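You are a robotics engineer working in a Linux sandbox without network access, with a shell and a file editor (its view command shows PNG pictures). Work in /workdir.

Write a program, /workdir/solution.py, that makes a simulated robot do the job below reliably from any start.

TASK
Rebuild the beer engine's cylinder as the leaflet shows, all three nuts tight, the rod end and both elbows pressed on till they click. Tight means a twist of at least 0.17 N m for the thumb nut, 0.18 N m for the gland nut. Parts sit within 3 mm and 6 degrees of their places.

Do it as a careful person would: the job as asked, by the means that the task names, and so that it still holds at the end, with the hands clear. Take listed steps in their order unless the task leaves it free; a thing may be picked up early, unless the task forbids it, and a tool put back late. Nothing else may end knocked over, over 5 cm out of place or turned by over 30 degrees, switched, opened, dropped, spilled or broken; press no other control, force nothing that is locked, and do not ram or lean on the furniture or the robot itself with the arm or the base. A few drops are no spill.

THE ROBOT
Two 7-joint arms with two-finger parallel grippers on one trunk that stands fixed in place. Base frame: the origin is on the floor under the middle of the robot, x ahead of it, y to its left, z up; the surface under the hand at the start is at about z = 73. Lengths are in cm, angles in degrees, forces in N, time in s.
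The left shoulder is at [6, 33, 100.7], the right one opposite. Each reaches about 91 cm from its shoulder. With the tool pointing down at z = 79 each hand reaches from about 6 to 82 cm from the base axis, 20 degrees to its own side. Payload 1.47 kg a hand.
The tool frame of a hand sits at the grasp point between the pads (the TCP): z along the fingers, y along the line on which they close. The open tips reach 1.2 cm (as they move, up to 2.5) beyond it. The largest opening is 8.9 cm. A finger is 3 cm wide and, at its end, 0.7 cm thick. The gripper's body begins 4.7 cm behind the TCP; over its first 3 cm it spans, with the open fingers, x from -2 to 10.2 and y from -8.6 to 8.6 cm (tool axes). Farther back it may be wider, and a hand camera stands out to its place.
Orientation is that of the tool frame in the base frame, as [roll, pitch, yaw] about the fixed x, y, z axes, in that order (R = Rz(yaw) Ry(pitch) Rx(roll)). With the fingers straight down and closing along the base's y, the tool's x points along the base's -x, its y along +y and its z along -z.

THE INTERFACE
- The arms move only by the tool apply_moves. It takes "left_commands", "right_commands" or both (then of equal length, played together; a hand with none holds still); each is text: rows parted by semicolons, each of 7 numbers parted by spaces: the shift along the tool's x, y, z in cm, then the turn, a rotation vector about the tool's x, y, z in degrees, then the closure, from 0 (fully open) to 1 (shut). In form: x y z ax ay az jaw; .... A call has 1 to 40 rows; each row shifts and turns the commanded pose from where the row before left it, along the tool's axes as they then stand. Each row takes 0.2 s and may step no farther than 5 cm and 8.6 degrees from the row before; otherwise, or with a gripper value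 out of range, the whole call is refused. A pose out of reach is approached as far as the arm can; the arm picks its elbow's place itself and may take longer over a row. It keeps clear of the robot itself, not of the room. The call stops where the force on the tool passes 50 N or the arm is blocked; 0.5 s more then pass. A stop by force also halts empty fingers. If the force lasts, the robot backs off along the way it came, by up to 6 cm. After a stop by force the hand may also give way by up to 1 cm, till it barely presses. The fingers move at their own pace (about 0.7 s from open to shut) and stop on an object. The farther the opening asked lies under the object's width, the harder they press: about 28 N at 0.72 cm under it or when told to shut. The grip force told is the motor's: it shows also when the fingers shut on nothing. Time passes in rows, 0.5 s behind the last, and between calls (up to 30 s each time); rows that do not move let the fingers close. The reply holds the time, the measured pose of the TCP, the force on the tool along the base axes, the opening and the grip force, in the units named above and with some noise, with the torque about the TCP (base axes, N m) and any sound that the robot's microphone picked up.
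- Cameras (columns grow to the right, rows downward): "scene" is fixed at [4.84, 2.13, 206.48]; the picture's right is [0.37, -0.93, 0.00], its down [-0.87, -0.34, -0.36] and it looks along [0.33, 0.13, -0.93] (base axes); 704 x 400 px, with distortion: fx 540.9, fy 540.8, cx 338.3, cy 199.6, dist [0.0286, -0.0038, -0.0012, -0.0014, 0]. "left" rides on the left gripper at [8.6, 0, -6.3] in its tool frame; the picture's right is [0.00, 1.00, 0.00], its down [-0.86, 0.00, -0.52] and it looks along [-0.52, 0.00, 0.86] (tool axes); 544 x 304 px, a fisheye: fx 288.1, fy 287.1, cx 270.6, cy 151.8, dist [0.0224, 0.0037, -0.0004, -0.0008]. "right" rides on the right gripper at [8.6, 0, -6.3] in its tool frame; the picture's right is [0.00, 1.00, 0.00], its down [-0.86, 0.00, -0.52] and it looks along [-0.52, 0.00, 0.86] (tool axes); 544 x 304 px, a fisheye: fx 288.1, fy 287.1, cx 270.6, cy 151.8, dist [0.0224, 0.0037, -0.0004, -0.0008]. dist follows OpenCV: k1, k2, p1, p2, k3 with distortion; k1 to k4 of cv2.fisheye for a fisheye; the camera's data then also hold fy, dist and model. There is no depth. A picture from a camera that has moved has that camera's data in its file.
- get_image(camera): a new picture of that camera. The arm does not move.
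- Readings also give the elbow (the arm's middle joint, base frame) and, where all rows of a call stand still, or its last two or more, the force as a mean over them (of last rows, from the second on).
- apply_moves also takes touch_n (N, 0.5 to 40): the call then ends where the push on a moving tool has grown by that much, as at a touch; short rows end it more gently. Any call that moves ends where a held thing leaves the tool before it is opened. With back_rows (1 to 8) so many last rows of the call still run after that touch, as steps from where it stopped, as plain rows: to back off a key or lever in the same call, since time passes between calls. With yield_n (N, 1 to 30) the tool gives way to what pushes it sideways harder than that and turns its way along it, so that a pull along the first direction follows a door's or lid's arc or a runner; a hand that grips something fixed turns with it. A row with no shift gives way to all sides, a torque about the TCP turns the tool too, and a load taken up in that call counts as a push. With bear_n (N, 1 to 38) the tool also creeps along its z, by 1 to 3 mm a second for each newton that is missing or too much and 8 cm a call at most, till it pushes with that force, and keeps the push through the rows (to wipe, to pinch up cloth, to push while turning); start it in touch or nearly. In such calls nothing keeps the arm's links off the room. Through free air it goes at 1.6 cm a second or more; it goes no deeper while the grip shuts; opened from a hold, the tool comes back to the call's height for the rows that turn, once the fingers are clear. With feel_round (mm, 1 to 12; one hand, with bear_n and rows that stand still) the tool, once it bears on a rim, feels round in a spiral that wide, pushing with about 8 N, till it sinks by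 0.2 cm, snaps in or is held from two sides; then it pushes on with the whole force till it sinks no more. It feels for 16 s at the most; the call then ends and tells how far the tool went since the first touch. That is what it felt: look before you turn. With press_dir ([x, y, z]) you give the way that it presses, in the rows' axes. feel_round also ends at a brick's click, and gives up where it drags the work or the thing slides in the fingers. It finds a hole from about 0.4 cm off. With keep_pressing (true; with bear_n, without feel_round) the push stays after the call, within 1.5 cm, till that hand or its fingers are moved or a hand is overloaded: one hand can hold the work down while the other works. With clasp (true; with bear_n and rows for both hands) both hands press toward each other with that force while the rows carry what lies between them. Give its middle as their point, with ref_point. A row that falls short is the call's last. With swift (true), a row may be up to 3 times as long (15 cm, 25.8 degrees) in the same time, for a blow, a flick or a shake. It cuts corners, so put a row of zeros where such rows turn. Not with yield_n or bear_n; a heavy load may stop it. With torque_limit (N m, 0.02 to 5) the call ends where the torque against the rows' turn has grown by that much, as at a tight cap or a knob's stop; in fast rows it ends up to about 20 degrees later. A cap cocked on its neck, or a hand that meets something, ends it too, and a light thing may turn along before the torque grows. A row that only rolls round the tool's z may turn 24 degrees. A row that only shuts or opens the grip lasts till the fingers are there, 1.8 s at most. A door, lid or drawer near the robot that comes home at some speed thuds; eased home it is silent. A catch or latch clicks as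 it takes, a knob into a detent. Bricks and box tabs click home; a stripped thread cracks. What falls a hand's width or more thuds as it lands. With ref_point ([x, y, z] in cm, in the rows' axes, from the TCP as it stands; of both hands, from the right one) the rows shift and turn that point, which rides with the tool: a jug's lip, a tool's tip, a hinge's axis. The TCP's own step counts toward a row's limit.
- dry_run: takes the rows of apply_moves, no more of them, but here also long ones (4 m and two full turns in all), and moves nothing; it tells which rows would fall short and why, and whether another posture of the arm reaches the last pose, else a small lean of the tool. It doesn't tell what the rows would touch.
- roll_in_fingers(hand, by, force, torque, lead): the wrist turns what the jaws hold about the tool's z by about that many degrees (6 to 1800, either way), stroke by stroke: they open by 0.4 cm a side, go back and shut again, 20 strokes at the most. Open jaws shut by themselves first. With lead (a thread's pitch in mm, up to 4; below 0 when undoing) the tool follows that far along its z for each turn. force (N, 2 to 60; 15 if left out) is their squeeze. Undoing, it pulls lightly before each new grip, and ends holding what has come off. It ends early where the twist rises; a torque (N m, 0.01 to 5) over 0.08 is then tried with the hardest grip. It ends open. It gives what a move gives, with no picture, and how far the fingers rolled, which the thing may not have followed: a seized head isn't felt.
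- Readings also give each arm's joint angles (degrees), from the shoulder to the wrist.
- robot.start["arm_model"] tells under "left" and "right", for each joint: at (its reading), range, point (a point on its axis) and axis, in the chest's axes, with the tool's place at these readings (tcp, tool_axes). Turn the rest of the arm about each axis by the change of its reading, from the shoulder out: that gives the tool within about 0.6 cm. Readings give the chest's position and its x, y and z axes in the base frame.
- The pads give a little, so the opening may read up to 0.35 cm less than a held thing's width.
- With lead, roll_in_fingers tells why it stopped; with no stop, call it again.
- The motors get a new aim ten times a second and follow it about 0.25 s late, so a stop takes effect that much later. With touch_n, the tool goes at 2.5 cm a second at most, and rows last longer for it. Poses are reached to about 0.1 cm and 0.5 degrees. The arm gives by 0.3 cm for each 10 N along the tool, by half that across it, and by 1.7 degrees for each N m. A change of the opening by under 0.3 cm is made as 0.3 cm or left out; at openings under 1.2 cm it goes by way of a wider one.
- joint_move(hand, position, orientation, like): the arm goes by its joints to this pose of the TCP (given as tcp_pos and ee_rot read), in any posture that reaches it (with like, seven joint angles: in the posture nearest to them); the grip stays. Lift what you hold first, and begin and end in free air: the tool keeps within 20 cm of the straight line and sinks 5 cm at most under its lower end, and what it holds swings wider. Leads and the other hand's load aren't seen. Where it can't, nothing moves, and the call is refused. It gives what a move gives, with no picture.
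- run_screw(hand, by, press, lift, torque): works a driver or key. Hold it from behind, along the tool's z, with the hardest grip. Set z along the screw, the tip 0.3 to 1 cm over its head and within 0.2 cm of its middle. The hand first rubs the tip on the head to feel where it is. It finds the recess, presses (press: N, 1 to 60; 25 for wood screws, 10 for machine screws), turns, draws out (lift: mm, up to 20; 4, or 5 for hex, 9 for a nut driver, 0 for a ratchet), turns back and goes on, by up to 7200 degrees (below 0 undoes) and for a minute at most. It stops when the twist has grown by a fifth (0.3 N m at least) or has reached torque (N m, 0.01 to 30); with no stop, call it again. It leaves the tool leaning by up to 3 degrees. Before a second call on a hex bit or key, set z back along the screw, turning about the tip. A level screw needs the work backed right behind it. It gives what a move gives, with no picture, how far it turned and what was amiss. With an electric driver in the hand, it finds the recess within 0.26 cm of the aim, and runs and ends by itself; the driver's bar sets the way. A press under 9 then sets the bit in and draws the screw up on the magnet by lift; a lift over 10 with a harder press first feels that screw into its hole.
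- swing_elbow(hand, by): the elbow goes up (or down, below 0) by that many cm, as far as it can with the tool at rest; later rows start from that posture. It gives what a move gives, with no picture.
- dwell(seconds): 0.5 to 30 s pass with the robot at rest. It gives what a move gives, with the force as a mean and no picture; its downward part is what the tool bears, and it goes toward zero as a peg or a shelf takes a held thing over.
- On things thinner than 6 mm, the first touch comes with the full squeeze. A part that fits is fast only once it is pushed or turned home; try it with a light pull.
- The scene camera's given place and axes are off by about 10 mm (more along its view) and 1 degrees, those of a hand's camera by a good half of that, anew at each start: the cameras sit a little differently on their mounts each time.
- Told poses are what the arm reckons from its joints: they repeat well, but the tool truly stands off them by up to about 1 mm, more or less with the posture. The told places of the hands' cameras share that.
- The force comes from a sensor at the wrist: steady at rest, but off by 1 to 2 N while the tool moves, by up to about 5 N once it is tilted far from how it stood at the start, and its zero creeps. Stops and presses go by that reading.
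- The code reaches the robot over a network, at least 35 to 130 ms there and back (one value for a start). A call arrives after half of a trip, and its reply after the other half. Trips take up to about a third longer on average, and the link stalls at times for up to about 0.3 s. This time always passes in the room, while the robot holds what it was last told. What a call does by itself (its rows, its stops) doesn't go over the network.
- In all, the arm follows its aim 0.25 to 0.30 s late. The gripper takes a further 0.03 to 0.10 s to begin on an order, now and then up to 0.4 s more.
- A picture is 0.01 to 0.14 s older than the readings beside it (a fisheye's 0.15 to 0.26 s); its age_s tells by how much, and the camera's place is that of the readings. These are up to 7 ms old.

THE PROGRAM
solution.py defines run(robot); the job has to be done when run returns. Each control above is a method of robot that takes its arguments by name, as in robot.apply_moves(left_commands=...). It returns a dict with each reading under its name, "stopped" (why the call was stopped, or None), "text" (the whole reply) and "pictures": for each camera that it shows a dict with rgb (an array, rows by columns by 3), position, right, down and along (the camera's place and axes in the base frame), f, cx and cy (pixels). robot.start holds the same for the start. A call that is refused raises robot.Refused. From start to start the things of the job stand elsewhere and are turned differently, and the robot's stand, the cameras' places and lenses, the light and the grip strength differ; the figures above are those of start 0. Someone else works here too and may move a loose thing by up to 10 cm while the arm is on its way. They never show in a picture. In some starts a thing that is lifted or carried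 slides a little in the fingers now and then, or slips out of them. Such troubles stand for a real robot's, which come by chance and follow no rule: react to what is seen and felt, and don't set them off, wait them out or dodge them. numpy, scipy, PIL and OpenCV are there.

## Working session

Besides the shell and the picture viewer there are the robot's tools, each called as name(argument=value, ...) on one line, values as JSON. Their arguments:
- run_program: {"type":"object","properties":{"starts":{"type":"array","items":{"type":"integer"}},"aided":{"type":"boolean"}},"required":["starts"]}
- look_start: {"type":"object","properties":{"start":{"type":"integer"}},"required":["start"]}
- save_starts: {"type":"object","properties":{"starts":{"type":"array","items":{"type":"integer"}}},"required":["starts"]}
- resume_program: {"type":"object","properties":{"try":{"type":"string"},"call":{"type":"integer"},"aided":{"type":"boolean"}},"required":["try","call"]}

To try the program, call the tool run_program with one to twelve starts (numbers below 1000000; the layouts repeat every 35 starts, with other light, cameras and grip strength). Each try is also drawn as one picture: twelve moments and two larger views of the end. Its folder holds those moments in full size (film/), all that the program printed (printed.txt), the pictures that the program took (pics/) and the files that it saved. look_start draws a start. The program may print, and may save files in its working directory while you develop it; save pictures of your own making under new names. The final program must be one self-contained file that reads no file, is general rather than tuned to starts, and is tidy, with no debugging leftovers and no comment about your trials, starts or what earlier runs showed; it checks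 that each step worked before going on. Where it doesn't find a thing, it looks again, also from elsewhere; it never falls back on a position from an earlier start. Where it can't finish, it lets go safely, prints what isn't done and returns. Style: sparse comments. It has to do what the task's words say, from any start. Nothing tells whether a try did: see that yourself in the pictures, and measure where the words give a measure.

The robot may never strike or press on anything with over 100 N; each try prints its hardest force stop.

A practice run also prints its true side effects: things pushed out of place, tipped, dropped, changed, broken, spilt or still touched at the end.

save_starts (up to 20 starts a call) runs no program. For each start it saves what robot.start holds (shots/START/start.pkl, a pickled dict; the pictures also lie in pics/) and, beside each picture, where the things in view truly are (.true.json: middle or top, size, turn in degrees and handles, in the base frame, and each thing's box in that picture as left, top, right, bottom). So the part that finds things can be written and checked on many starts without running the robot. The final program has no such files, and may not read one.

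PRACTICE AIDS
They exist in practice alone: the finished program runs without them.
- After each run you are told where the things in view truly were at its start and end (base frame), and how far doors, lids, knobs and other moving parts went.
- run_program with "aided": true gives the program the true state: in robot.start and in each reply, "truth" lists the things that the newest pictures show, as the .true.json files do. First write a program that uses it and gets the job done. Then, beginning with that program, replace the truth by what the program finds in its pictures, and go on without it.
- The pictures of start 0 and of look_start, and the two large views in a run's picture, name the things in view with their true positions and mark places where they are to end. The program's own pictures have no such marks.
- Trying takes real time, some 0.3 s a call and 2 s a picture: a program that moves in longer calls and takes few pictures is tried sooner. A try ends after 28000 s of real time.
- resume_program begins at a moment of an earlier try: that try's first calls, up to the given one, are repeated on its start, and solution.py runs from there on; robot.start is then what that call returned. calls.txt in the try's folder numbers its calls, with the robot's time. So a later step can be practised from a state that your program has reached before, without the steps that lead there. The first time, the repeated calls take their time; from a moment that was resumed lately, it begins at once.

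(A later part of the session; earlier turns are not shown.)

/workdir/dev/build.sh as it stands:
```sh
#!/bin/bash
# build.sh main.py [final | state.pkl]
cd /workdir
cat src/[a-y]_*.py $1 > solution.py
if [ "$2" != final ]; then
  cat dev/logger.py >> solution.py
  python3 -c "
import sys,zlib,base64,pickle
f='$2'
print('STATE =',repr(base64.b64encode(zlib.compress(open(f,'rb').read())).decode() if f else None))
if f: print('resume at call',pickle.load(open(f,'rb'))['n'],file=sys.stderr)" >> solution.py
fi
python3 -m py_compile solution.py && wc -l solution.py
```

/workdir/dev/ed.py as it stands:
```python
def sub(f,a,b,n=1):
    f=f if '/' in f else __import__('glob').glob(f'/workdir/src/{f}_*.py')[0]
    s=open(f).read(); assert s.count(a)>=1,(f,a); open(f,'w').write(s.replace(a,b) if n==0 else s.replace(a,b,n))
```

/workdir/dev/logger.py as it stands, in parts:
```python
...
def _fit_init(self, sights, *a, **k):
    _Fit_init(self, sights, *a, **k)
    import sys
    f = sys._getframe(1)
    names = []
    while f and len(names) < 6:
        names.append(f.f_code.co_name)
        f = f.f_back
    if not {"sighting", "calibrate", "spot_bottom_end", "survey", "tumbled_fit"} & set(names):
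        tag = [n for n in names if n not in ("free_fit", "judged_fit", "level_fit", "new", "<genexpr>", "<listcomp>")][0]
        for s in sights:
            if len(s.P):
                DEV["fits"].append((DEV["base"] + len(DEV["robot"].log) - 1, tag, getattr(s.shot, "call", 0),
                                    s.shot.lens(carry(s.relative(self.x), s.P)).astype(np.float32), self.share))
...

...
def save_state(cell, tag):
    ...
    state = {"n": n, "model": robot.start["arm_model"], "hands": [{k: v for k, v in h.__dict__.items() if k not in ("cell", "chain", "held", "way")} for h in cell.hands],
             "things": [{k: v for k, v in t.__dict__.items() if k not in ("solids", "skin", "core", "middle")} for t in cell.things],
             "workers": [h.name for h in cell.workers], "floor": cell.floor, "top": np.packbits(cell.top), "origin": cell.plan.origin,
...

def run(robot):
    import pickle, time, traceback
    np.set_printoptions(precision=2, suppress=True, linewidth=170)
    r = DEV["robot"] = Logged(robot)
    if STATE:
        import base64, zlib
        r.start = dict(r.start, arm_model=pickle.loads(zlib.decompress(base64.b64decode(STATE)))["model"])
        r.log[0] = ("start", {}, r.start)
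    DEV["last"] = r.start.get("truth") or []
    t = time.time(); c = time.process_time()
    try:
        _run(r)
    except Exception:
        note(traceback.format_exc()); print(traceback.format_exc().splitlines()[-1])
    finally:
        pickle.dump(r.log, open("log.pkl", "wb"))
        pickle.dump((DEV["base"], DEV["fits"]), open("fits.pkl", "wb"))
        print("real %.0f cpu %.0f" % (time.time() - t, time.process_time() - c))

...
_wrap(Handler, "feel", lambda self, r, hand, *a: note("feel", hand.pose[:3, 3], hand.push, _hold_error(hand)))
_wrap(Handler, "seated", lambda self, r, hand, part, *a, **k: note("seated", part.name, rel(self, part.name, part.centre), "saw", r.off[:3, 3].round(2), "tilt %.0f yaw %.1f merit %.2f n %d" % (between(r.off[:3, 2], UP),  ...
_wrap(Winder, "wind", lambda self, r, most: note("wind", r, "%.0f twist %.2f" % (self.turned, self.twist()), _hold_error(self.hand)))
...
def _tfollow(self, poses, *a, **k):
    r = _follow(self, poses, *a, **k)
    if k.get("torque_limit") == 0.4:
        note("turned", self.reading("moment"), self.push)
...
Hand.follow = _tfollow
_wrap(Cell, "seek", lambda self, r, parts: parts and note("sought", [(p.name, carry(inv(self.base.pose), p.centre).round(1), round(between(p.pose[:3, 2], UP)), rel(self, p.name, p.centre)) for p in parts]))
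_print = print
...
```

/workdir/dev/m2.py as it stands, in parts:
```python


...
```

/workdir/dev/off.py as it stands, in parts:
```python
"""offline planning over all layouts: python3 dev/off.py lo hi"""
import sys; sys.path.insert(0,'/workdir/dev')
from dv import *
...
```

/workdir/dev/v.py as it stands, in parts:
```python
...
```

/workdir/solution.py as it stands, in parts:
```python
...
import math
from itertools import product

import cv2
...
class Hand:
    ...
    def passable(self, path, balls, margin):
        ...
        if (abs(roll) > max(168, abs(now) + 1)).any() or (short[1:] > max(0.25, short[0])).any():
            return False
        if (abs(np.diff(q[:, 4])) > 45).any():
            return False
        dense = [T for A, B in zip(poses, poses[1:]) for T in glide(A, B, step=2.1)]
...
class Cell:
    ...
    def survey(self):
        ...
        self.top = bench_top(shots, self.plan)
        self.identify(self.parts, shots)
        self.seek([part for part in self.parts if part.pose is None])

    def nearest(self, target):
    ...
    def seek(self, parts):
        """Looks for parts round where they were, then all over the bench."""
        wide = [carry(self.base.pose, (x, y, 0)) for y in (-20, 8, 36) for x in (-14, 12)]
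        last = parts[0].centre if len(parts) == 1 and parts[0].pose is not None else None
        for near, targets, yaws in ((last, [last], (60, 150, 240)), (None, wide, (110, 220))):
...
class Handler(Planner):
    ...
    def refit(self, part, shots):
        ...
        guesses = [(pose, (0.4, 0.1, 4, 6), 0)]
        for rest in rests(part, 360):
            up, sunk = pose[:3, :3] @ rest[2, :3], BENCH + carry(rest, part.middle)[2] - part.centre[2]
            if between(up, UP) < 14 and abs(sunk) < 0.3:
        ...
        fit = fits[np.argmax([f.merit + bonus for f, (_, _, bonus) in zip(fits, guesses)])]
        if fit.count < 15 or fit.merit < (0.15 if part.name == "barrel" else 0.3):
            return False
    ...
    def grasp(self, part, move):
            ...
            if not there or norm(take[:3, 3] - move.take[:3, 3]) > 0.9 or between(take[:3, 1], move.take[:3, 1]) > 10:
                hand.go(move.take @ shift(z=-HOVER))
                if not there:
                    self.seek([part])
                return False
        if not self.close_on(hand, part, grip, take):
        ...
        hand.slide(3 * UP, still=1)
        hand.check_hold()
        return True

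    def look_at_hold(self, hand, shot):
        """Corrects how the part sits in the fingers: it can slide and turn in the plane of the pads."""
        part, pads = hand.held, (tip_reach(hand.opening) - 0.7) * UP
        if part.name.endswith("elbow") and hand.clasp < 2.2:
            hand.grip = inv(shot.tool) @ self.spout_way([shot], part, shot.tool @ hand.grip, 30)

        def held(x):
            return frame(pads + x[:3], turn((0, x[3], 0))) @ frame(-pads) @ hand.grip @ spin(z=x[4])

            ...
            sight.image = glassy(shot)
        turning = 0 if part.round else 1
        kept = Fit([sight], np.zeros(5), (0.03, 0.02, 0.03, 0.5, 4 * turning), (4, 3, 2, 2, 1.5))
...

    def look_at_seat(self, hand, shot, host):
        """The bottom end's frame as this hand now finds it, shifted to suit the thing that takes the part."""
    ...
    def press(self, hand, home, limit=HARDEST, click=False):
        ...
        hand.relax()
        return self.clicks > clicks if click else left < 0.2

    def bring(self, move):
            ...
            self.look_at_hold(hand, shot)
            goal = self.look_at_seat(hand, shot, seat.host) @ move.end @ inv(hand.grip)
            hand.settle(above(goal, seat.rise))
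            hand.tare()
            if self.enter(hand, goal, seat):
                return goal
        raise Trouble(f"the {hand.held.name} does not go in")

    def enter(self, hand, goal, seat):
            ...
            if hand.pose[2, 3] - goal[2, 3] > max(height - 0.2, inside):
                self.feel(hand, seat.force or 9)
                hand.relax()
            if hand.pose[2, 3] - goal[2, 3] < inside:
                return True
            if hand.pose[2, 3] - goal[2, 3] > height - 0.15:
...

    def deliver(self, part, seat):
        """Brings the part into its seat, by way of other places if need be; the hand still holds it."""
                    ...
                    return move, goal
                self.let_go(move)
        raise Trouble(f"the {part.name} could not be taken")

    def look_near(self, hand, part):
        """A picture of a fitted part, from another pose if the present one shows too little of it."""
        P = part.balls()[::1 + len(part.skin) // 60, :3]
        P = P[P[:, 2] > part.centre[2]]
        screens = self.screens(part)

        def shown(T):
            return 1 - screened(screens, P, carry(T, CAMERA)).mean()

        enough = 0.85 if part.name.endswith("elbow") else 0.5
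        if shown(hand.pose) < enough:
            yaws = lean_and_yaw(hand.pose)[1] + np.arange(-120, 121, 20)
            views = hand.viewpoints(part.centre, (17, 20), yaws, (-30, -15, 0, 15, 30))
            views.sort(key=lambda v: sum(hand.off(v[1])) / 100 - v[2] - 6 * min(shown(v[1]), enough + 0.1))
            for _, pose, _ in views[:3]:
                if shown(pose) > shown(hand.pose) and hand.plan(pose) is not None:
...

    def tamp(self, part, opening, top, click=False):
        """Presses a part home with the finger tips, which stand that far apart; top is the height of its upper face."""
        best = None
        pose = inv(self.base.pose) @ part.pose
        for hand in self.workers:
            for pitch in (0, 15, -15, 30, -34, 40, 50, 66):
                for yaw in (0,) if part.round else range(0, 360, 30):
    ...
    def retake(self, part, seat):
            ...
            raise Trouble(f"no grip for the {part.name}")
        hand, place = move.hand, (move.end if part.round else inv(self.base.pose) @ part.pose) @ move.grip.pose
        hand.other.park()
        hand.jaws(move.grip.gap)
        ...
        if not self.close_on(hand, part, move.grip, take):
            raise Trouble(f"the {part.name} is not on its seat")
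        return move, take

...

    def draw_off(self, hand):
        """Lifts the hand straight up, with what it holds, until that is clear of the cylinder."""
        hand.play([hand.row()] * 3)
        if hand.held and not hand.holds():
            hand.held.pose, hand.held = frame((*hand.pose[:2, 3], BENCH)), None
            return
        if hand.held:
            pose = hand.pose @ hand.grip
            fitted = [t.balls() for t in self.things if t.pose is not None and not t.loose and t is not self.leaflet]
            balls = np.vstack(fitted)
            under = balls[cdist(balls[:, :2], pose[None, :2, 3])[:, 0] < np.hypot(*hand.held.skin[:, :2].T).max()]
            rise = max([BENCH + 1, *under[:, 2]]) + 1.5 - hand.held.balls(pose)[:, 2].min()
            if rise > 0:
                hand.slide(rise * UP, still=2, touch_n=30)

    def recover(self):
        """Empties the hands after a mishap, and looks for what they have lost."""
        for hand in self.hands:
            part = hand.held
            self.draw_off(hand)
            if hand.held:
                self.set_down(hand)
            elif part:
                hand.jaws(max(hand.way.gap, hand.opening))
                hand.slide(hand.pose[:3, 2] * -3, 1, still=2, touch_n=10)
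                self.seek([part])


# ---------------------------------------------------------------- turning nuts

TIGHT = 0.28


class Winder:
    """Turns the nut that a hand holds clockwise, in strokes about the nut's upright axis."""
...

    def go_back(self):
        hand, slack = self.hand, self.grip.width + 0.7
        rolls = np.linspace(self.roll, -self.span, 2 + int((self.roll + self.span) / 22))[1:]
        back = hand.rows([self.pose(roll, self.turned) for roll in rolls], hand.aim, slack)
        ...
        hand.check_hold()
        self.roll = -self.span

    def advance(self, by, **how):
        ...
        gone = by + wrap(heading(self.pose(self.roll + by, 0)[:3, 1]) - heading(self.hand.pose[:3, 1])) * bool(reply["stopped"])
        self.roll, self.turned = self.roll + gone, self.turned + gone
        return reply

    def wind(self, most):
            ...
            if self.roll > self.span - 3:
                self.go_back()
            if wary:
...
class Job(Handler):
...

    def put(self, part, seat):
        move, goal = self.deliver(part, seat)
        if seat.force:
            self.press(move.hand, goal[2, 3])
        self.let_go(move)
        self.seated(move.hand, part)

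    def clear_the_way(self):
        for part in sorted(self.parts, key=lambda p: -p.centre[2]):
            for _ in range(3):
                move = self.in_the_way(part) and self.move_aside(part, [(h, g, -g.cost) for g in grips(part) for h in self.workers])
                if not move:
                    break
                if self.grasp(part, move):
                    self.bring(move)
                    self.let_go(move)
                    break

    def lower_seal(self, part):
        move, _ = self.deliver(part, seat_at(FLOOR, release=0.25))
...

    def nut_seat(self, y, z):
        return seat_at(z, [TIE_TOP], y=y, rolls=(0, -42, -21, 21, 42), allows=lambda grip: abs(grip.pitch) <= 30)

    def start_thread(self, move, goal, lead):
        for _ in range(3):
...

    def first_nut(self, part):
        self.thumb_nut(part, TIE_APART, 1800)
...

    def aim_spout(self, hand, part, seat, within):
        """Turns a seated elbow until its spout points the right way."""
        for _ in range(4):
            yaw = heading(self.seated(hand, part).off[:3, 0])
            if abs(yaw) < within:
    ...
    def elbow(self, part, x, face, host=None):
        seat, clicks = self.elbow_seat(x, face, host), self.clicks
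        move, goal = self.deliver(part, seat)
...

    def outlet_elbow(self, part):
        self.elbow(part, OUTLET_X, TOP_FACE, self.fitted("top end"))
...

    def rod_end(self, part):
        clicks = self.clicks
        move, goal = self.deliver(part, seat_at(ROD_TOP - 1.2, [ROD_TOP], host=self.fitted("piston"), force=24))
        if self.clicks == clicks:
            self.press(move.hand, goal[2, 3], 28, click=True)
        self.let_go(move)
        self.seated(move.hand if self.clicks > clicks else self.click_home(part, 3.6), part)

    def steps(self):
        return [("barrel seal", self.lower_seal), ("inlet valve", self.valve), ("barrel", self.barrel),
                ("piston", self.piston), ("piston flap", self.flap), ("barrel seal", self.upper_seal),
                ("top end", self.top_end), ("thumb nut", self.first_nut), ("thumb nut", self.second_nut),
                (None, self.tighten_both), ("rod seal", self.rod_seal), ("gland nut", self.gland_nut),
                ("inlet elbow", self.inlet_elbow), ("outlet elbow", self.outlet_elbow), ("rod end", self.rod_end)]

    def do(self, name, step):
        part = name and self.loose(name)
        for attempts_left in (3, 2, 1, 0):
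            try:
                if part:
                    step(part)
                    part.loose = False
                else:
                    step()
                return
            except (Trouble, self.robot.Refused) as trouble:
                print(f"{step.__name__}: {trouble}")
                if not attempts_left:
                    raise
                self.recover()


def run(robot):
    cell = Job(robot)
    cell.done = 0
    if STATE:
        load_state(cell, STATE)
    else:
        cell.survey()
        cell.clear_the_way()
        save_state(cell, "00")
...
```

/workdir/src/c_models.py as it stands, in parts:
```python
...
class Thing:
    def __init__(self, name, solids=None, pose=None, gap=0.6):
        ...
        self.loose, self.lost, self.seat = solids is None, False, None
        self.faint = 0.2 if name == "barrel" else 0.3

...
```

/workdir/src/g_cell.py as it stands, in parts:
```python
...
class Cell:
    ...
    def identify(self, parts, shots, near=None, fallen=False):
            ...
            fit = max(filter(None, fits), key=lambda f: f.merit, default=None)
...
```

```bash
cd /workdir; cat > /tmp/e2.py <<'EOF'
import sys; sys.path.insert(0,'/workdir/dev')
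from ed import sub
def cut(f,start,end,new):
    f=__import__('glob').glob(f'/workdir/src/{f}_*.py')[0]; a=open(f).read()
    i=a.index(start); j=a.index(end,i) if end else len(a); open(f,'w').write(a[:i]+new+a[j:])
sub('j','''        for rest in rests(part, 360):
''','''        for rest in rests(part, 360) + rests(part, 360, True):
''')
sub('j','''fit.merit < (0.15 if part.name == "barrel" else 0.3)''','''fit.merit < part.faint''')
sub('c','''self.faint = 0.2 if name == "barrel" else 0.3''','''self.faint = 0.17 if name == "barrel" else 0.3''')
sub('g','''fit.merit < part.faint + 0.12 * (near is not None and part.name != "barrel")''','''fit.merit < part.faint * (1.1 if near is None else 1.4)''')
sub('j','''                hand.go(move.take @ shift(z=-HOVER))
                if not there:
                    self.seek([part])
                return False''','''                hand.go(move.take @ shift(z=-HOVER))
                if not there:
                    self.seek([part])
                return False''')
cut('j','''        turning = 0 if part.round else 1''','''    def look_at_seat(''','''
        def fitted(start, play, reaches):
            fit = Fit([sight], start, (play, 0.02, play, 18 * play, 4 * (not part.round)), reaches)
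            fit.merit = fit.share * math.sqrt(0.1 + colour_match([shot], part, shot.tool @ held(fit.x)))
            return fit

        best, slid = fitted(np.zeros(5), 0.03, (4, 3, 2, 2, 1.5)), fitted(np.zeros(5), 0.3, (10, 8, 6, 4, 3, 2, 2, 1.5))
        best = slid if slid.share > best.share + 0.12 else best
        if best.share < 0.5:
            down = unit(shot.tool[2, :3] * (-1, 0, -1))
            angles = range(-24, 25, 3 if part.name == "piston" else 12)
            starts = [np.r_[far * down, angle, 0] for far in (0, 0.6, 1.2, 1.8, 2.4, 3) for angle in angles]
            fits = [fitted(x, 0.3, (8, 6, 4, 3, 2, 2, 1.5)) for x in starts
                    if finger_depth(part.balls(held(x))[:, :3], hand.opening - 1).min() < 0.05]
            best = max([f for f in fits if f.count > 0.6 * best.count and f.merit > 1.25 * best.merit + 0.08],
                       key=lambda f: f.merit, default=best)
        hand.grip = held(best.x)

''')
cut('j','''            hand.check_hold()
            shot = hand.shoot()
            self.look_at_hold(hand, shot)''','''            if self.enter(''','''            hand.check_hold()
            shot = hand.shoot()
            self.look_at_hold(hand, shot)
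            goal = self.look_at_seat(hand, shot, seat.host) @ move.end @ inv(hand.grip)
            if np.greater(hand.off(above(goal, seat.rise + 1)), (1.2, 5)).any():
                hand.travel(above(goal, seat.rise + 1))
                self.look_at_hold(hand, hand.shoot())
                goal = goal @ before @ inv(hand.grip)
            hand.settle(above(goal, seat.rise))
            hand.tare()
''')
sub('j','''            goal = self.look_at_seat(hand, shot, seat.host) @ move.end @ inv(hand.grip)
            if np.greater(hand.off(above(goal, seat.rise + 1)), (1.2, 5)).any():
                hand.travel(above(goal, seat.rise + 1))
                self.look_at_hold(hand, hand.shoot())
                goal = goal @ before @ inv(hand.grip)
''','''            end = self.look_at_seat(hand, shot, seat.host) @ move.end
            over = above(end @ inv(hand.grip), seat.rise + 1)
            if np.greater(hand.off(over), (1.2, 5)).any():
                hand.travel(over)
                self.look_at_hold(hand, hand.shoot())
            goal = end @ inv(hand.grip)
''')
sub('j','''                self.feel(hand, seat.force or 9)
                hand.relax()
''','''                self.feel(hand, seat.force or 9)
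                hand.relax()
            goal[:2, 3] = hand.pose[:2, 3]
''')
sub('j','''                return False
            goal[:2, 3] = hand.pose[:2, 3]
        return False''','''                return False
        return False''')
cut('j','''    def deliver(''','''    def tamp(''','''    def height_in(self, part, seat):
        """How far above its seat a part stands that is on its way in; infinite for any other."""
        D = inv(self.base.pose @ seat.poses[0]) @ part.pose
        inside = norm(D[:2, 3]) < 0.5 and D[2, 2] > 0.97 and -1 < D[2, 3] < max(seat.catches, default=1)
        return D[2, 3] if inside else math.inf

    def deliver(self, part, seat):
        """Brings the part into its seat, by way of other places if need be; the hand still holds it."""
        part.seat, height = seat, self.height_in(part, seat)
        if height < math.inf:
            move, take = self.retake(part, seat)
            goal = above(take, -height)
            if height > 0.3 and not self.enter(move.hand, goal, seat):
                raise Trouble(f"the {part.name} does not go in")
            return move, goal
        for _ in range(9):
            move = self.next_move(part, seat)
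            if self.grasp(part, move):
                goal = self.bring(move)
                if move.seat is seat:
                    return move, goal
                self.let_go(move)
        raise Trouble(f"the {part.name} could not be taken")

    def look_near(self, hand, part, elsewhere=False):
        """A picture of a fitted part, from another pose if asked or if the present one shows too little of it."""
        P = part.balls()[::1 + len(part.skin) // 60, :3]
        P = P[P[:, 2] > part.centre[2]]
        screens, eye = self.screens(part), carry(hand.pose, CAMERA)

        def shown(T):
            return (1 - screened(screens, P, carry(T, CAMERA)).mean()) * (norm(carry(T, CAMERA) - eye) >= 8 * elsewhere)

        enough = 0.85 if part.name.endswith("elbow") else 0.5
        if shown(hand.pose) < enough:
            yaws = lean_and_yaw(hand.pose)[1] + np.arange(-160, 181, 20)
            views = hand.viewpoints(part.centre, (17, 21, 27), yaws, (-30, -15, 0, 15, 30))
            views.sort(key=lambda v: v[0][0] / 8 + sum(hand.off(v[1])) / 100 - v[2] - 6 * min(shown(v[1]), enough + 0.1))
            for _, pose, _ in views[:3]:
                if shown(pose) > shown(hand.pose) and hand.plan(pose) is not None:
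                    hand.travel(pose)
                    break
        return hand.shoot()

    def misfit(self, hand, part, shots, heights=(0,), play=0.05):
        """How a part near its seat differs from its pose; None if the shots do not show it."""
        pose = self.look_at_seat(hand, shots[-1], None) @ inv(self.base.pose) @ part.pose
        starts = [self.spout_way(shots, part, above(pose, z)) if self.standing(part) else above(pose, z) for z in heights]
        fits = [judged_fit(shots, part, T, (play, 0.4, 3, 8), reaches=(8, 6, 4, 3, 2, 2, 1.5), screens=self.screens(part))
                for T in starts]
        fit = max(fits, key=lambda f: f.merit * min(f.count, 40) - 0.3 * abs(f.pose[2, 3] - pose[2, 3]))
        return inv(pose) @ fit.pose if fit.merit > part.faint and fit.count > 15 else None

    def locate(self, hand, part):
        """Looks from two sides for a part all along the way into its seat; gives how it differs from its pose."""
        hand.other.park()
        shots = [self.look_near(hand, part, True) for _ in range(2)]
        off = self.misfit(hand, part, shots, np.arange(0, part.seat.rise + 0.5, 0.6), 0.3)
        part.lost = off is None
        if part.lost:
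            raise Trouble(f"the {part.name} is not on its seat")
        return off

    def check(self, hand, part, play=0.25):
        """Looks whether the part sits as its pose says; gives how it differs from that."""
        def good(off):
            return off is not None and abs(off[2, 3]) < play and norm(off[:2, 3]) < 0.3 and between(off[:3, 2], UP) < 5 + 8 * play

        off = self.misfit(hand, part, [self.look_near(hand, part)])
        if not good(off):
            off = self.locate(hand, part)
        if not good(off):
            part.pose = part.pose @ off
            raise Trouble(f"the {part.name} does not sit right")
        return off

''')
sub('j','''        hand, place = move.hand, (move.end if part.round else inv(self.base.pose) @ part.pose) @ move.grip.pose
''','''        pose = inv(self.base.pose) @ part.pose
        hand, place = move.hand, (above(move.end, pose[2, 3] - move.end[2, 3]) if part.round else pose) @ move.grip.pose
''')
sub('j','''            raise Trouble(f"the {part.name} is not on its seat")
        return move, take''','''            part.lost = True
            raise Trouble(f"the {part.name} is not on its seat")
        return move, take''')
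cut('j','''    def draw_off(''',None,'''    def draw_off(self, hand):
        """Lifts what the hand holds straight up until it is clear of the cylinder; False if it does not come along."""
        hand.play([hand.row()] * 3)
        pose = hand.pose @ hand.grip
        balls = np.vstack([t.balls() for t in self.things if t.pose is not None and not t.loose and t is not self.leaflet])
        under = balls[cdist(balls[:, :2], pose[None, :2, 3])[:, 0] < np.hypot(*hand.held.skin[:, :2].T).max()]
        rise = max([BENCH + 1, *under[:, 2]]) + 1.5 - hand.held.balls(pose)[:, 2].min()
        if hand.holds() and rise > 0 and hand.slide(rise * UP, still=2, touch_n=25)["stopped"]:
            hand.relax()
            return False
        return hand.holds()

    def empty(self, hand):
        """Sets down what the hand holds, or notes that it has gone."""
        if hand.held and self.draw_off(hand):
            self.set_down(hand)
        if hand.held:
            part, hand.held = hand.held, None
            part.pose, part.lost = frame((*(hand.pose @ hand.grip)[:2, 3], BENCH)), True
            hand.jaws(max(hand.way.gap, hand.opening))
            hand.slide(hand.pose[:3, 2] * -3, 1, still=2, touch_n=10)

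    def recover(self):
        """Empties the hands after a mishap, and looks for what is lost."""
        for hand in self.hands:
            self.empty(hand)
        for part in (p for p in self.parts if p.lost and p.seat and p.pose is not None):
            seated = self.base.pose @ part.seat.poses[0]
            if apart(part.pose, seated) < 6:
                part.pose = seated
                with suppress(Trouble):
                    part.pose = seated @ self.locate(min(self.workers, key=lambda h: apart(h.pose, seated)), part)
        self.seek([p for p in self.parts if p.lost])
''')
sub('a','''from itertools import product
''','''from contextlib import suppress
from itertools import product
''')
sub('j','''        return self.clicks > clicks if click else left < 0.2''','''        return self.clicks > clicks or left < (0.05 if click else 0.2)''')
# ---- winder
sub('k','''        self.roll, self.turned = self.roll + gone, self.turned + gone
''','''        self.roll, self.turned = self.roll + gone, self.turned + gone
        self.axis[:2, 3] += 0.008 * self.hand.push[:2] * min(gone / 40, 1)
''')
# ---- job
cut('l','''    def put(''','''    def clear_the_way(''','''    def put(self, part, seat):
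        move, goal = self.deliver(part, seat)
        self.press(move.hand, goal[2, 3])
        self.let_go(move)
        self.check(move.hand, part)

    def lay(self, part, seat):
        """Lets a light part go over its seat, unless it lies there already."""
        if self.height_in(part, seat) < 1.2:
            part.pose, part.seat = self.base.pose @ seat.poses[0], seat
            return self.nearest(part.centre)
        move, _ = self.deliver(part, seat)
        self.let_go(move)
        return move.hand

''')
cut('l','''    def lower_seal(''','''    def nut_seat(''','''    def seal(self, part, seat):
        self.check(self.lay(part, seat), part, 1.0)
        self.check(self.tamp(part, 5.05, 0.7)[0], part)

    def lower_seal(self, part):
        self.seal(part, seat_at(FLOOR, release=0.25))

    def valve(self, part):
        self.put(part, seat_at(1.8, [FLOOR], force=24))

    def barrel(self, part):
        self.put(part, seat_at(BARREL_FOOT, [FLOOR + 0.7], force=24))

    def piston(self, part):
        move, goal = self.deliver(part, seat_at(FLOOR, [BARREL_TOP]))
        hand = move.hand
        if hand.pose[2, 3] > goal[2, 3] + 0.3:
            self.look_at_hold(hand, hand.shoot())
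            if apart(hand.pose @ hand.grip, hand.base) > 0.8:
                raise Trouble("the piston is not in the barrel")
            self.press(hand, (hand.base @ move.end @ inv(hand.grip))[2, 3], 25)
        self.let_go(move)
        self.check(hand, part, 0.5)

    def flap(self, part):
        self.check(self.lay(part, seat_at(6.0, [ROD_TOP], release=13.0, host=self.fitted("piston"))), part, 0.6)

    def upper_seal(self, part):
        self.seal(part, seat_at(UPPER_SEAL, [BARREL_TOP + 0.75], release=0.4, rise=ROD_TOP + 0.5 - UPPER_SEAL))

    def top_end(self, part):
        move, goal = self.deliver(part, seat_at(TOP_FOOT, [ROD_TOP, TIE_TOP]))
        self.lower(move.hand, goal, move.seat)
        self.press(move.hand, goal[2, 3], 25)
        self.let_go(move)
        self.check(move.hand, part, 0.3)

''')
cut('l','''    def start_thread(''','''    def first_nut(''','''    def screw_on(self, move, goal, lead, most):
        """Starts a nut on its thread, turns it by so many degrees at most and lets go; True if it came tight."""
        hand, part = move.hand, move.hand.held
        for _ in range(3):
            winder = Winder(move, goal, lead)
            hand.slide(-0.08 * UP)
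            winder.wind(400)
            if winder.caught():
                tight = winder.wind(most)
                move.end = shift(z=-0.5) @ move.end
                self.let_go(move)
                self.check(hand, part, 0.3 if tight else 0.5)
                return tight
            winder.go_back(0)
            self.press(hand, hand.pose[2, 3] - 0.5, 8)
        raise Trouble(f"the {part.name} does not catch its thread")

    def thumb_nut(self, part, y, most):
        self.screw_on(*self.deliver(part, self.nut_seat(y, 17.05)), 0.1, most)

''')
sub('k','''    def go_back(self):
        hand, slack = self.hand, self.grip.width + 0.7
        rolls = np.linspace(self.roll, -self.span, 2 + int((self.roll + self.span) / 22))[1:]''','''    def go_back(self, roll):
        hand, slack = self.hand, self.grip.width + 0.7
        rolls = np.linspace(self.roll, roll, 2 + int(abs(self.roll - roll) / 22))[1:]''')
sub('k','''        self.roll = -self.span
''','''        self.roll = roll
''')
sub('k','''self.go_back()''','''self.go_back(-self.span)''')
cut('l','''        self.let_go(move)
        self.seated(move.hand, part)

    def gland_nut(''','''    def aim_spout(''','''        self.let_go(move)
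        self.check(move.hand, part, 0.8)

    def gland_nut(self, part):
        seat = seat_at(18.9, [ROD_TOP - 1.5], host=self.fitted("piston"), rolls=(0, -70, -35, 35, 70), rise=5.9)
        move, goal = self.deliver(part, seat)
        self.press(move.hand, goal[2, 3], 25)
        if not self.screw_on(move, goal, 0.15, 3000):
            raise Trouble("the gland nut does not come tight")

    def click_home(self, part, top):
        for _ in range(2):
            hand, home = self.tamp(part, 0, top, click=True)
            if home:
                return hand
        raise Trouble(f"the {part.name} does not click")

''')
sub('l','''heading(self.seated(hand, part).off[:3, 0])''','''heading(self.check(hand, part, 0.9)[:3, 0])''')
cut('l','''        seat, clicks = self.elbow_seat(''','''    def outlet_elbow(''','''        seat = self.elbow_seat(x, face, host)
        move, goal = self.deliver(part, seat)
        self.press(move.hand, goal[2, 3], 4)
        self.let_go(move)
        self.aim_spout(move.hand, part, seat, 6 if self.clicks else 2.2)
        if not self.clicks:
            self.check(self.click_home(part, 3.29), part)

''')
cut('l','''    def rod_end(''',None,'''    def rod_end(self, part):
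        move, goal = self.deliver(part, seat_at(ROD_TOP - 1.2, [ROD_TOP], host=self.fitted("piston"), force=24))
        if not self.clicks:
            self.press(move.hand, goal[2, 3], 28, click=True)
        self.let_go(move)
        self.check(move.hand, part, 0.3 if self.clicks else 1.2)
        if not self.clicks:
            self.check(self.click_home(part, 3.6), part)

    def steps(self):
        return [(None, self.survey), (None, self.clear_the_way),
                ("barrel seal", self.lower_seal), ("inlet valve", self.valve), ("barrel", self.barrel),
                ("piston", self.piston), ("piston flap", self.flap), ("barrel seal", self.upper_seal),
                ("top end", self.top_end), ("thumb nut", self.first_nut), ("thumb nut", self.second_nut),
                (None, self.tighten_both), ("rod seal", self.rod_seal), ("gland nut", self.gland_nut),
                ("inlet elbow", self.inlet_elbow), ("outlet elbow", self.outlet_elbow), ("rod end", self.rod_end)]

    def do(self, name, step):
        """Does a step, and again after a mishap; False if it cannot be done."""
        parts, self.clicks = [self.loose(name)] if name else [], 0
        for _ in range(6):
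            try:
                self.recover()
                step(*parts)
            except (Trouble, self.robot.Refused) as trouble:
                print(f"{step.__name__}: {trouble}")
            else:
                for part in parts:
                    part.loose = False
                return True
        return False

    def withdraw(self):
        """Leaves the hands empty and clear of the work."""
        for hand in self.hands:
            with suppress(Trouble, self.robot.Refused):
                self.empty(hand)
            if hand.held:
                hand.slide((BENCH - hand.pose[2, 3]) * UP, touch_n=3)
                hand.held = None
                hand.jaws(hand.way.gap)
                hand.slide(hand.pose[:3, 2] * -HOVER, 1)
        for hand in self.hands:
            with suppress(Trouble, self.robot.Refused):
                hand.park()
''')
sub('g','''        self.identify(self.parts, shots)
        self.seek([part for part in self.parts if part.pose is None])
''','''        self.identify(self.parts, shots)
''')
sub('g','''        wide = [carry(self.base.pose, (x, y, 0)) for y in (-20, 8, 36) for x in (-14, 12)]
''','''        if not parts:
            return
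        wide = [carry(self.base.pose, (x, y, 0)) for y in (-20, 8, 36) for x in (-14, 12)]
''')
open('/workdir/src/z_run.py','w').write('''

def run(robot):
    job = Job(robot)
    steps = job.steps()
    while steps and job.do(*steps[0]):
        steps.pop(0)
    job.withdraw()
    print("Not done: " + ", ".join(step.__name__ for _, step in steps) if steps else "The cylinder is rebuilt.")
''')
open('/workdir/dev/m2.py','w').write('''

def run(robot):
    cell = Job(robot)
    cell.done = 0
    if STATE:
        load_state(cell, STATE)
    for name, step in cell.steps()[cell.done:STOP]:
        note("#", step.__name__)
        if not cell.do(name, step):
            print("NOT DONE", step.__name__)
            break
        cell.done += 1
        save_state(cell, "%02d" % cell.done)
    else:
        print("all done")
    cell.withdraw()
''')
L='/workdir/dev/logger.py'
a=open(L).read()
i=a.index('_wrap(Handler, "seated"'); j=a.index('\n',i)
a=a[:i]+'''_wrap(Handler, "misfit", lambda self, r, hand, part, *a, **k: note("seated", part.name, rel(self, part.name, part.centre), "saw", None if r is None else (r[:3, 3].round(2), "tilt %.0f yaw %.1f" % (between(r[:3, 2], UP), heading(r[:3, 0]))), "merit %.2f n %d" % DEV["judged"]))
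_judged = judged_fit


def judged_fit(*a, **k):
    f = _judged(*a, **k)
    DEV["judged"] = (f.merit, f.count)
    return f

'''+a[j:]
a=a.replace('''"tumbled_fit"} & set(names):''','''"tumbled_fit"} & set(names) and names[:2] != ["fitted", "look_at_hold"] + [] * 0 or names[0] == "fitted" and not np.any(a[0]):''')
a=a.replace('''    r = _follow(self, poses, *a, **k)
''','''    import sys
    if DROP and self.held and sys._getframe(1).f_code.co_name == "travel" and DEV["rng"].random() < DROP.get(self.held.name, DROP.get("", 0)) and DEV.setdefault("dropped", {}).setdefault(id(self.held), 0) < 1:
        DEV["dropped"][id(self.held)] += 1
        n = DEV["rng"].integers(1, max(2, int(len(poses) * 0.75)))
        note("DROP", self.held.name, "at %.1f" % (poses[n - 1][2, 3] - 73))
        rows = self.rows(poses[:n + 1], self.aim)
        rows[-1][6] = self.row(opening=self.opening + 1.5)[6]
        self.play(rows + [self.row(opening=self.opening + 1.5)] * 2)
        return self.jaws(self.asked)
    r = _follow(self, poses, *a, **k)
''')
a=a.replace('''    DEV["last"] = r.start.get("truth") or []
''','''    DEV["last"] = r.start.get("truth") or []
    DEV["rng"] = np.random.default_rng(int(r.start["pictures"]["scene"]["rgb"].sum()) if "scene" in r.start.get("pictures", {}) else 0)
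''')
a=a.replace('''"things": [{k: v for k, v in t.__dict__.items() if k not in ("solids", "skin", "core", "middle")}''','''"things": [{k: v for k, v in t.__dict__.items() if k not in ("solids", "skin", "core", "middle", "seat", "faint")}''')
a=a.replace('''[(p.name, carry(inv(self.base.pose), p.centre).round(1), round(between(p.pose[:3, 2], UP)), rel(self, p.name, p.centre)) for p in parts]''','''[(p.name, carry(inv(self.base.pose), p.centre).round(1), round(p.tilt), rel(self, p.name, p.centre)) for p in parts], "merit %.2f n %d" % DEV["judged"]''')
open(L,'w').write(a)
open('/workdir/dev/build.sh','w').write('''#!/bin/bash
# build.sh [final | state.pkl]; env: MAIN, STOP, DROP
cd /workdir
if [ "$1" = final ]; then cat src/[a-z]_*.py > solution.py; else
  cat src/[a-y]_*.py ${MAIN:-dev/m2.py} dev/logger.py > solution.py
  echo "STOP = ${STOP:-None}; DROP = ${DROP:-None}" >> solution.py
  python3 -c "
import sys,zlib,base64,pickle
f='$1'
print('STATE =',repr(base64.b64encode(zlib.compress(open(f,'rb').read())).decode() if f else None))
if f: print('resume at call',pickle.load(open(f,'rb'))['n'],file=sys.stderr)" >> solution.py
fi
python3 -m py_compile solution.py && wc -l solution.py
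''')
EOF
python3 /tmp/e2.py && bash dev/build.sh && python3 -m pyflakes solution.py 2>&1 | head; grep -n "tumbled_fit\"}" dev/logger.py; grep -n "seated" src/*.py
```

```text
2650 solution.py
python3.13: No module named pyflakes
59:    if not {"sighting", "calibrate", "spot_bottom_end", "survey", "tumbled_fit"} & set(names) and names[:2] != ["fitted", "look_at_hold"] + [] * 0 or names[0] == "fitted" and not np.any(a[0]):
src/j_handle.py:170:        """Carries the held part over its seat, aims it and lowers it past all catches; gives the tool's seated pose."""
src/j_handle.py:378:            seated = self.base.pose @ part.seat.poses[0]
src/j_handle.py:379:            if apart(part.pose, seated) < 6:
src/j_handle.py:380:                part.pose = seated
src/j_handle.py:382:                    part.pose = seated @ self.locate(min(self.workers, key=lambda h: apart(h.pose, seated)), part)
src/l_job.py:155:        """Turns a seated elbow until its spout points the right way."""
```

```bash
cd /workdir; python3 - <<'EOF'
L='/workdir/dev/logger.py'
a=open(L).read()
a=a.replace(''' and names[:2] != ["fitted", "look_at_hold"] + [] * 0 or names[0] == "fitted" and not np.any(a[0]):''',''' and not (names[0] == "fitted" and np.any(a[0])):''')
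a=a.replace('''"judged_fit", "level_fit", "new",''','''"judged_fit", "fitted", "level_fit", "new",''')
open(L,'w').write(a)
L='/workdir/dev/dv.py'
a=open(L).read()
a+='''
def cell_of(k,tag='00'):
    d=rundir(k); st=pickle.load(open(f'{d}/state_{tag}.pkl','rb')); log=load_log(k)
    class R: pass
    r=R(); r.start=dict(log[0][2],arm_model=st['model']); c=Job(r)
    for h,x in zip(c.hands,st['hands']): h.__dict__.update(x)
    for t,x in zip(c.things,st['things']): t.__dict__.update(x)
    c.workers=[h for h in c.hands if h.name in st['workers']]; c.floor=st['floor']
    c.plan=Plan(st['origin'],(-36,34),(-42,58),0.2); c.top=np.unpackbits(st['top'])[:c.plan.P[...,0].size].reshape(c.plan.P.shape[:2])
    b,_=pickle.load(open(d+'/fits.pkl','rb'))
    m={h.name:h.mount for h in c.hands}; m['scene']=np.zeros(6)
    c.log={i+b:x for i,x in enumerate(log)}
    return c,{s.call+b:s for s in log_shots(log,m)}
def part_of(c,name,i=0): return [p for p in c.parts if p.name==name][i]
def draw_on(shots,part,pose=None,sc=380):
    T=part.pose if pose is None else pose; ims=[]
    for s in shots:
        try: ims.append(draw([Sight(s,part.solids,lambda x,s=s: inv(s.place())@T,clear=part.name=='barrel')],0,sc,25))
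        except Exception as e: pass
    return ims
'''
open(L,'w').write(a)
EOF
python3 dev/v.py "
c,S=cell_of('027_start71','08'); p=part_of(c,'piston'); p.loose=True
print(sorted(k for k in S if k>510)); t=time.time()
c.identify([p],[S[k] for k in S if 510<k<545],np.array([52,25,73]),True); print(time.time()-t,p.lost,p.pose)
ims=draw_on([S[k] for k in S if 510<k<545][:6],p)
c,S=cell_of('027_start81','01'); p=part_of(c,'inlet valve'); t=time.time()
c.identify([p],[S[k] for k in S if k>84],p.centre,True); print(time.time()-t,p.lost,p.tilt,p.centre)
ims+=draw_on([S[k] for k in S if k>84],p,sc=200)
for i in range(2):
  t=time.time(); m=c.next_move(p,seat_at(1.8,[FLOOR],force=24)); print(time.time()-t,m.hand.name,m.grip.pitch,m.score,m.end[:3,3],m.seat.release); p.pose=c.base.pose@m.end
c,S=cell_of('027_start71','03'); p=part_of(c,'piston'); h=c.hands[0]; c.reply=c.log[179][2]
g=Grip(1.0, 19*UP,0,0,(0,1.4)); h.held=p;h.grip=inv(g.pose);h.clasp=1;p.pose=None; t=time.time()
c.look_at_hold(h,S[180]); print(time.time()-t,carry(h.pose@h.grip,p.middle),between((h.pose@h.grip)[:3,2],UP))
ims+=draw_on([S[180]],p,h.pose@h.grip)
tile(ims)
"
```

```text
[514, 516, 518, 521, 523, 525, 527, 530, 532, 534, 536, 538, 540, 542, 544, 548, 551, 553, 555]
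6.799925804138184 False [[ 0.01   0.992  0.122 48.51 ]
 [ 0.08  -0.122  0.989 23.962]
 [ 0.997 -0.    -0.081 75.194]
 [ 0.     0.     0.     1.   ]]
2.103755235671997 False 110.31736283339875 [60.815 31.017 74.228]
52.881765365600586 left 60.31736283350648 10.334148425954606 [-11.311 -23.334   0.387] 0.3
0.2584404945373535 right 40 2.8075788898454443 [0.  0.  1.8] 0.0
3.574554443359375 [ 60.792  16.93  100.314] 0.08739952725506941
```

View /tmp/m.png

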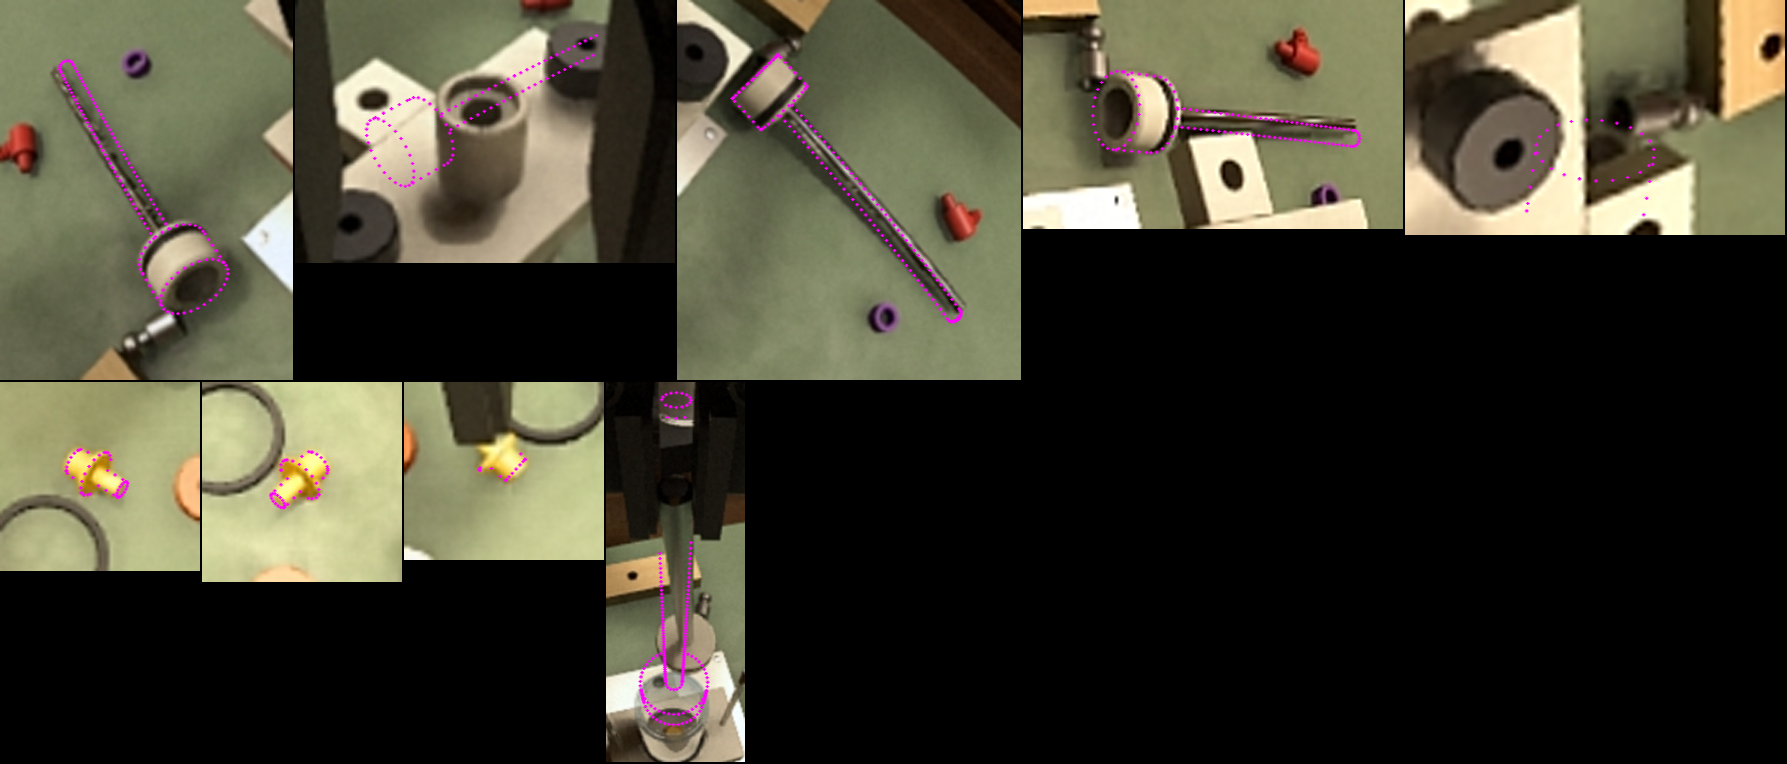

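```bash
cd /workdir; cat > /tmp/e3.py <<'EOF'
import sys; sys.path.insert(0,'/workdir/dev')
from ed import sub
sub('j','''turn((0, x[3], 0))) @ frame(-pads)''','''turn((x[5], x[3], 0))) @ frame(-pads)''')
sub('j','''(play, 0.02, play, 18 * play, 4 * (not part.round)), reaches)''','''(play, 0.02, play, 18 * play, 4 * (not part.round), 3 * play * start.any()), reaches)''')
sub('j','''fitted(np.zeros(5), 0.03, (4, 3, 2, 2, 1.5)), fitted(np.zeros(5), 0.3,''','''fitted(np.zeros(6), 0.03, (4, 3, 2, 2, 1.5)), fitted(np.zeros(6), 0.3,''')
sub('j','''np.r_[far * down, angle, 0]''','''np.r_[far * down, angle, 0, 0]''')
sub('h','''    @property
    def low(self):
        """The height of the fingers' lowest corner in the part's frame."""
        return carry(self.pose, (0, 0, tip_reach(self.width)))[2] - 1.5 * abs(self.pose[2, 0])
''','''    def low(self, pose):
        """The height of the fingers' lowest corner when the part has this pose."""
        T = pose @ self.pose
        return carry(T, (0, 0, tip_reach(self.width)))[2] - 1.5 * abs(T[2, 0])
''')
sub('l','grip.low > STEM + 0.1','grip.low(np.eye(4)) > STEM + 0.1')
sub('i','''    def move_aside(self, part, ends):''','''    @staticmethod
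    def bench_seat(poses, drop):
        def allows(grip):
            return any((T @ grip.pose)[2, 2] < -0.3 and grip.low(T) + drop > 0 for T in (poses[0], poses[-1]))

        return Seat(poses, release=drop, allows=allows)

    def move_aside(self, part, ends):''')
sub('i','''Seat([spot @ T for T in rests(part, 30)], release=drop)''','''self.bench_seat([spot @ T for T in rests(part, 30)], drop)''',0)
sub('i','''Seat(poses, release=drop), onward)''','''self.bench_seat(poses, drop), onward)''')
sub('i','''onward = self.ends(part, upright, [g for g in onward if g.pitch < 66][:60])''','''onward = self.ends(part, upright, [g for g in onward if upright.allows(g)][:20])''')
sub('i','''        score[(room < 3.5)''','''        if part.pose is not None:
            score -= np.linalg.norm(P[:, :2] - part.centre[:2], axis=1) / 10
        score[(room < 3.5)''')
EOF
python3 /tmp/e3.py; cat > dev/off2.py <<'EOF'
"""offline planning for tumbled parts"""
import sys; sys.path.insert(0,'/workdir/dev')
from off import *
for k in eval(sys.argv[1]):
    rng=np.random.default_rng(k)
    out=[]
    for name in TUMBLES:
        for tilt in TUMBLES[name]:
            c=layout(k)
            for p in c.parts:
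                if p.pose is None: p.pose=c.base.pose@shift(-12,-12)@rests(p)[0]
            p=part_of(c,name)
            rs=[T for T in rests(p,15,True) if abs(between(T[:3,2],UP)-tilt)<1]
            for _ in range(50):
                T=frame((*(p.centre[:2]+rng.normal(0,4,2)),73))@rs[rng.integers(len(rs))]
                if cdist(p.balls(T)[:,:3],c.balls([p])[:,:3]).min()>0.5: break
            p.pose=T
            seat={'inlet valve':seat_at(1.8,[FLOOR]),'barrel':seat_at(3.27,[3.9]),'piston':seat_at(3.2,[15]),'thumb nut':c.nut_seat(5,17.05),'rod seal':seat_at(19.1,[24.2]),'gland nut':seat_at(18.9,[22.7],rolls=(0,-70,70)),'rod end':seat_at(23,[24.2])}[name]
            t=time.time(); s=f'{name[:9]}{tilt:.0f}:'
            for i in range(4):
                try: m=c.next_move(p,seat)
                except Trouble: s+='FAIL'; break
                p.pose=c.base.pose@m.end
                if m.seat is seat: break
                s+=f'{m.hand.name[0]}{m.grip.pitch:.0f}>{p.tilt:.0f}d{m.seat.release},'
            out.append(s+'[%.0fs]'%(time.time()-t))
    print(k,' '.join(out),flush=True)
EOF
export OMP_NUM_THREADS=1 OPENBLAS_NUM_THREADS=1
(timeout 500 python3 dev/off2.py "[0,2,4]" > /tmp/o1.txt 2>&1 &) ; python3 dev/v.py "
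c,S=cell_of('027_start71','03'); p=part_of(c,'piston'); h=c.hands[0]; c.reply=c.log[179][2]
g=Grip(1.0, 19*UP,0,0,(0,1.4)); h.held=p;h.grip=inv(g.pose);h.clasp=1;p.pose=None; t=time.time()
c.look_at_hold(h,S[180]); print(time.time()-t,carry(h.pose@h.grip,p.middle),between((h.pose@h.grip)[:3,2],UP))
"; timeout 480 python3 dev/off2.py "[1,3,5]"; cat /tmp/o1.txt
```

```text
3.5484697818756104 [ 59.461  17.626 100.424] 11.64946241381714
1 inlet val65:[0s] inlet val110:l98>65d0.3,[6s] inlet val180:FAIL[9s] barrel90:l78>90d0,l65>0d0,[7s] piston95:l60>0d0,[3s] thumb nut90:l65>0d0.6,[2s] thumb nut180:r125>90d0.6,l65>0d0,[8s] rod seal90:l55>0d1.3,[2s] gland nut90:r91>90d0.6,l65>0d0,[11s] gland nut180:r125>90d0.6,l65>0d0,[8s] rod end0:[0s]
3 inlet val65:[0s] inlet val110:r86>65d0.3,[10s] inlet val180:FAIL[11s] barrel90:[0s] piston95:l70>0d0,[4s] thumb nut90:l65>0d0,[2s] thumb nut180:r130>90d0.6,l65>0d0,[12s] rod seal90:l65>0d1.3,[3s] gland nut90:r50>0d0,[2s] gland nut180:l130>90d0.6,r50>0d0,[14s] rod end0:[0s]
5 inlet val65:l40>0d0.3,[5s] inlet val110:FAIL[16s] inlet val180:FAIL[9s] barrel90:r50>0d0,[3s] piston95:l60>0d0,[3s] thumb nut90:r90>90d0.6,r65>0d0,[10s] thumb nut180:l130>90d0.6,l65>0d0,[8s] rod seal90:r27>0d0.6,[1s] gland nut90:r50>0d0,[1s] gland nut180:l130>90d0.6,r65>0d0,[7s] rod end0:[0s]
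0 inlet val65:l66>0d0,[4s] inlet val110:l98>65d0.3,[8s] inlet val180:FAIL[11s] barrel90:l50>0d0,[1s] piston95:l60>0d0,[4s] thumb nut90:r65>0d0,[1s] thumb nut180:l125>90d0.6,r65>0d0,[10s] rod seal90:r49>0d1.3,[3s] gland nut90:l50>0d0,[2s] gland nut180:l125>90d0.6,l50>0d0,[10s] rod end0:[0s]
2 inlet val65:[0s] inlet val110:r86>65d0.3,[5s] inlet val180:FAIL[6s] barrel90:FAIL[5s] piston95:r60>0d0,[2s] thumb nut90:r90>90d0.6,r65>0d0,[6s] thumb nut180:r125>90d0.6,r65>0d0,[6s] rod seal90:r65>0d1.3,[5s] gland nut90:r89>90d0.6,r50>0d0,[7s] gland nut180:r130>90d0.6,r50>0d0,[8s] rod end0:[0s]
4 inlet val65:[0s] inlet val110:r98>65d0.3,[6s] inlet val180:FAIL[9s] barrel90:[0s] piston95:l96>95d0,l60>0d0,[15s] thumb nut90:r65>0d0,[2s] thumb nut180:r130>90d0.6,l65>0d0,[12s] rod seal90:l65>0d1.3,[3s] gland nut90:l90>90d0.6,r50>0d0,[14s] gland nut180:r130>90d0.6,r65>0d0,[18s] rod end0:[0s]
```

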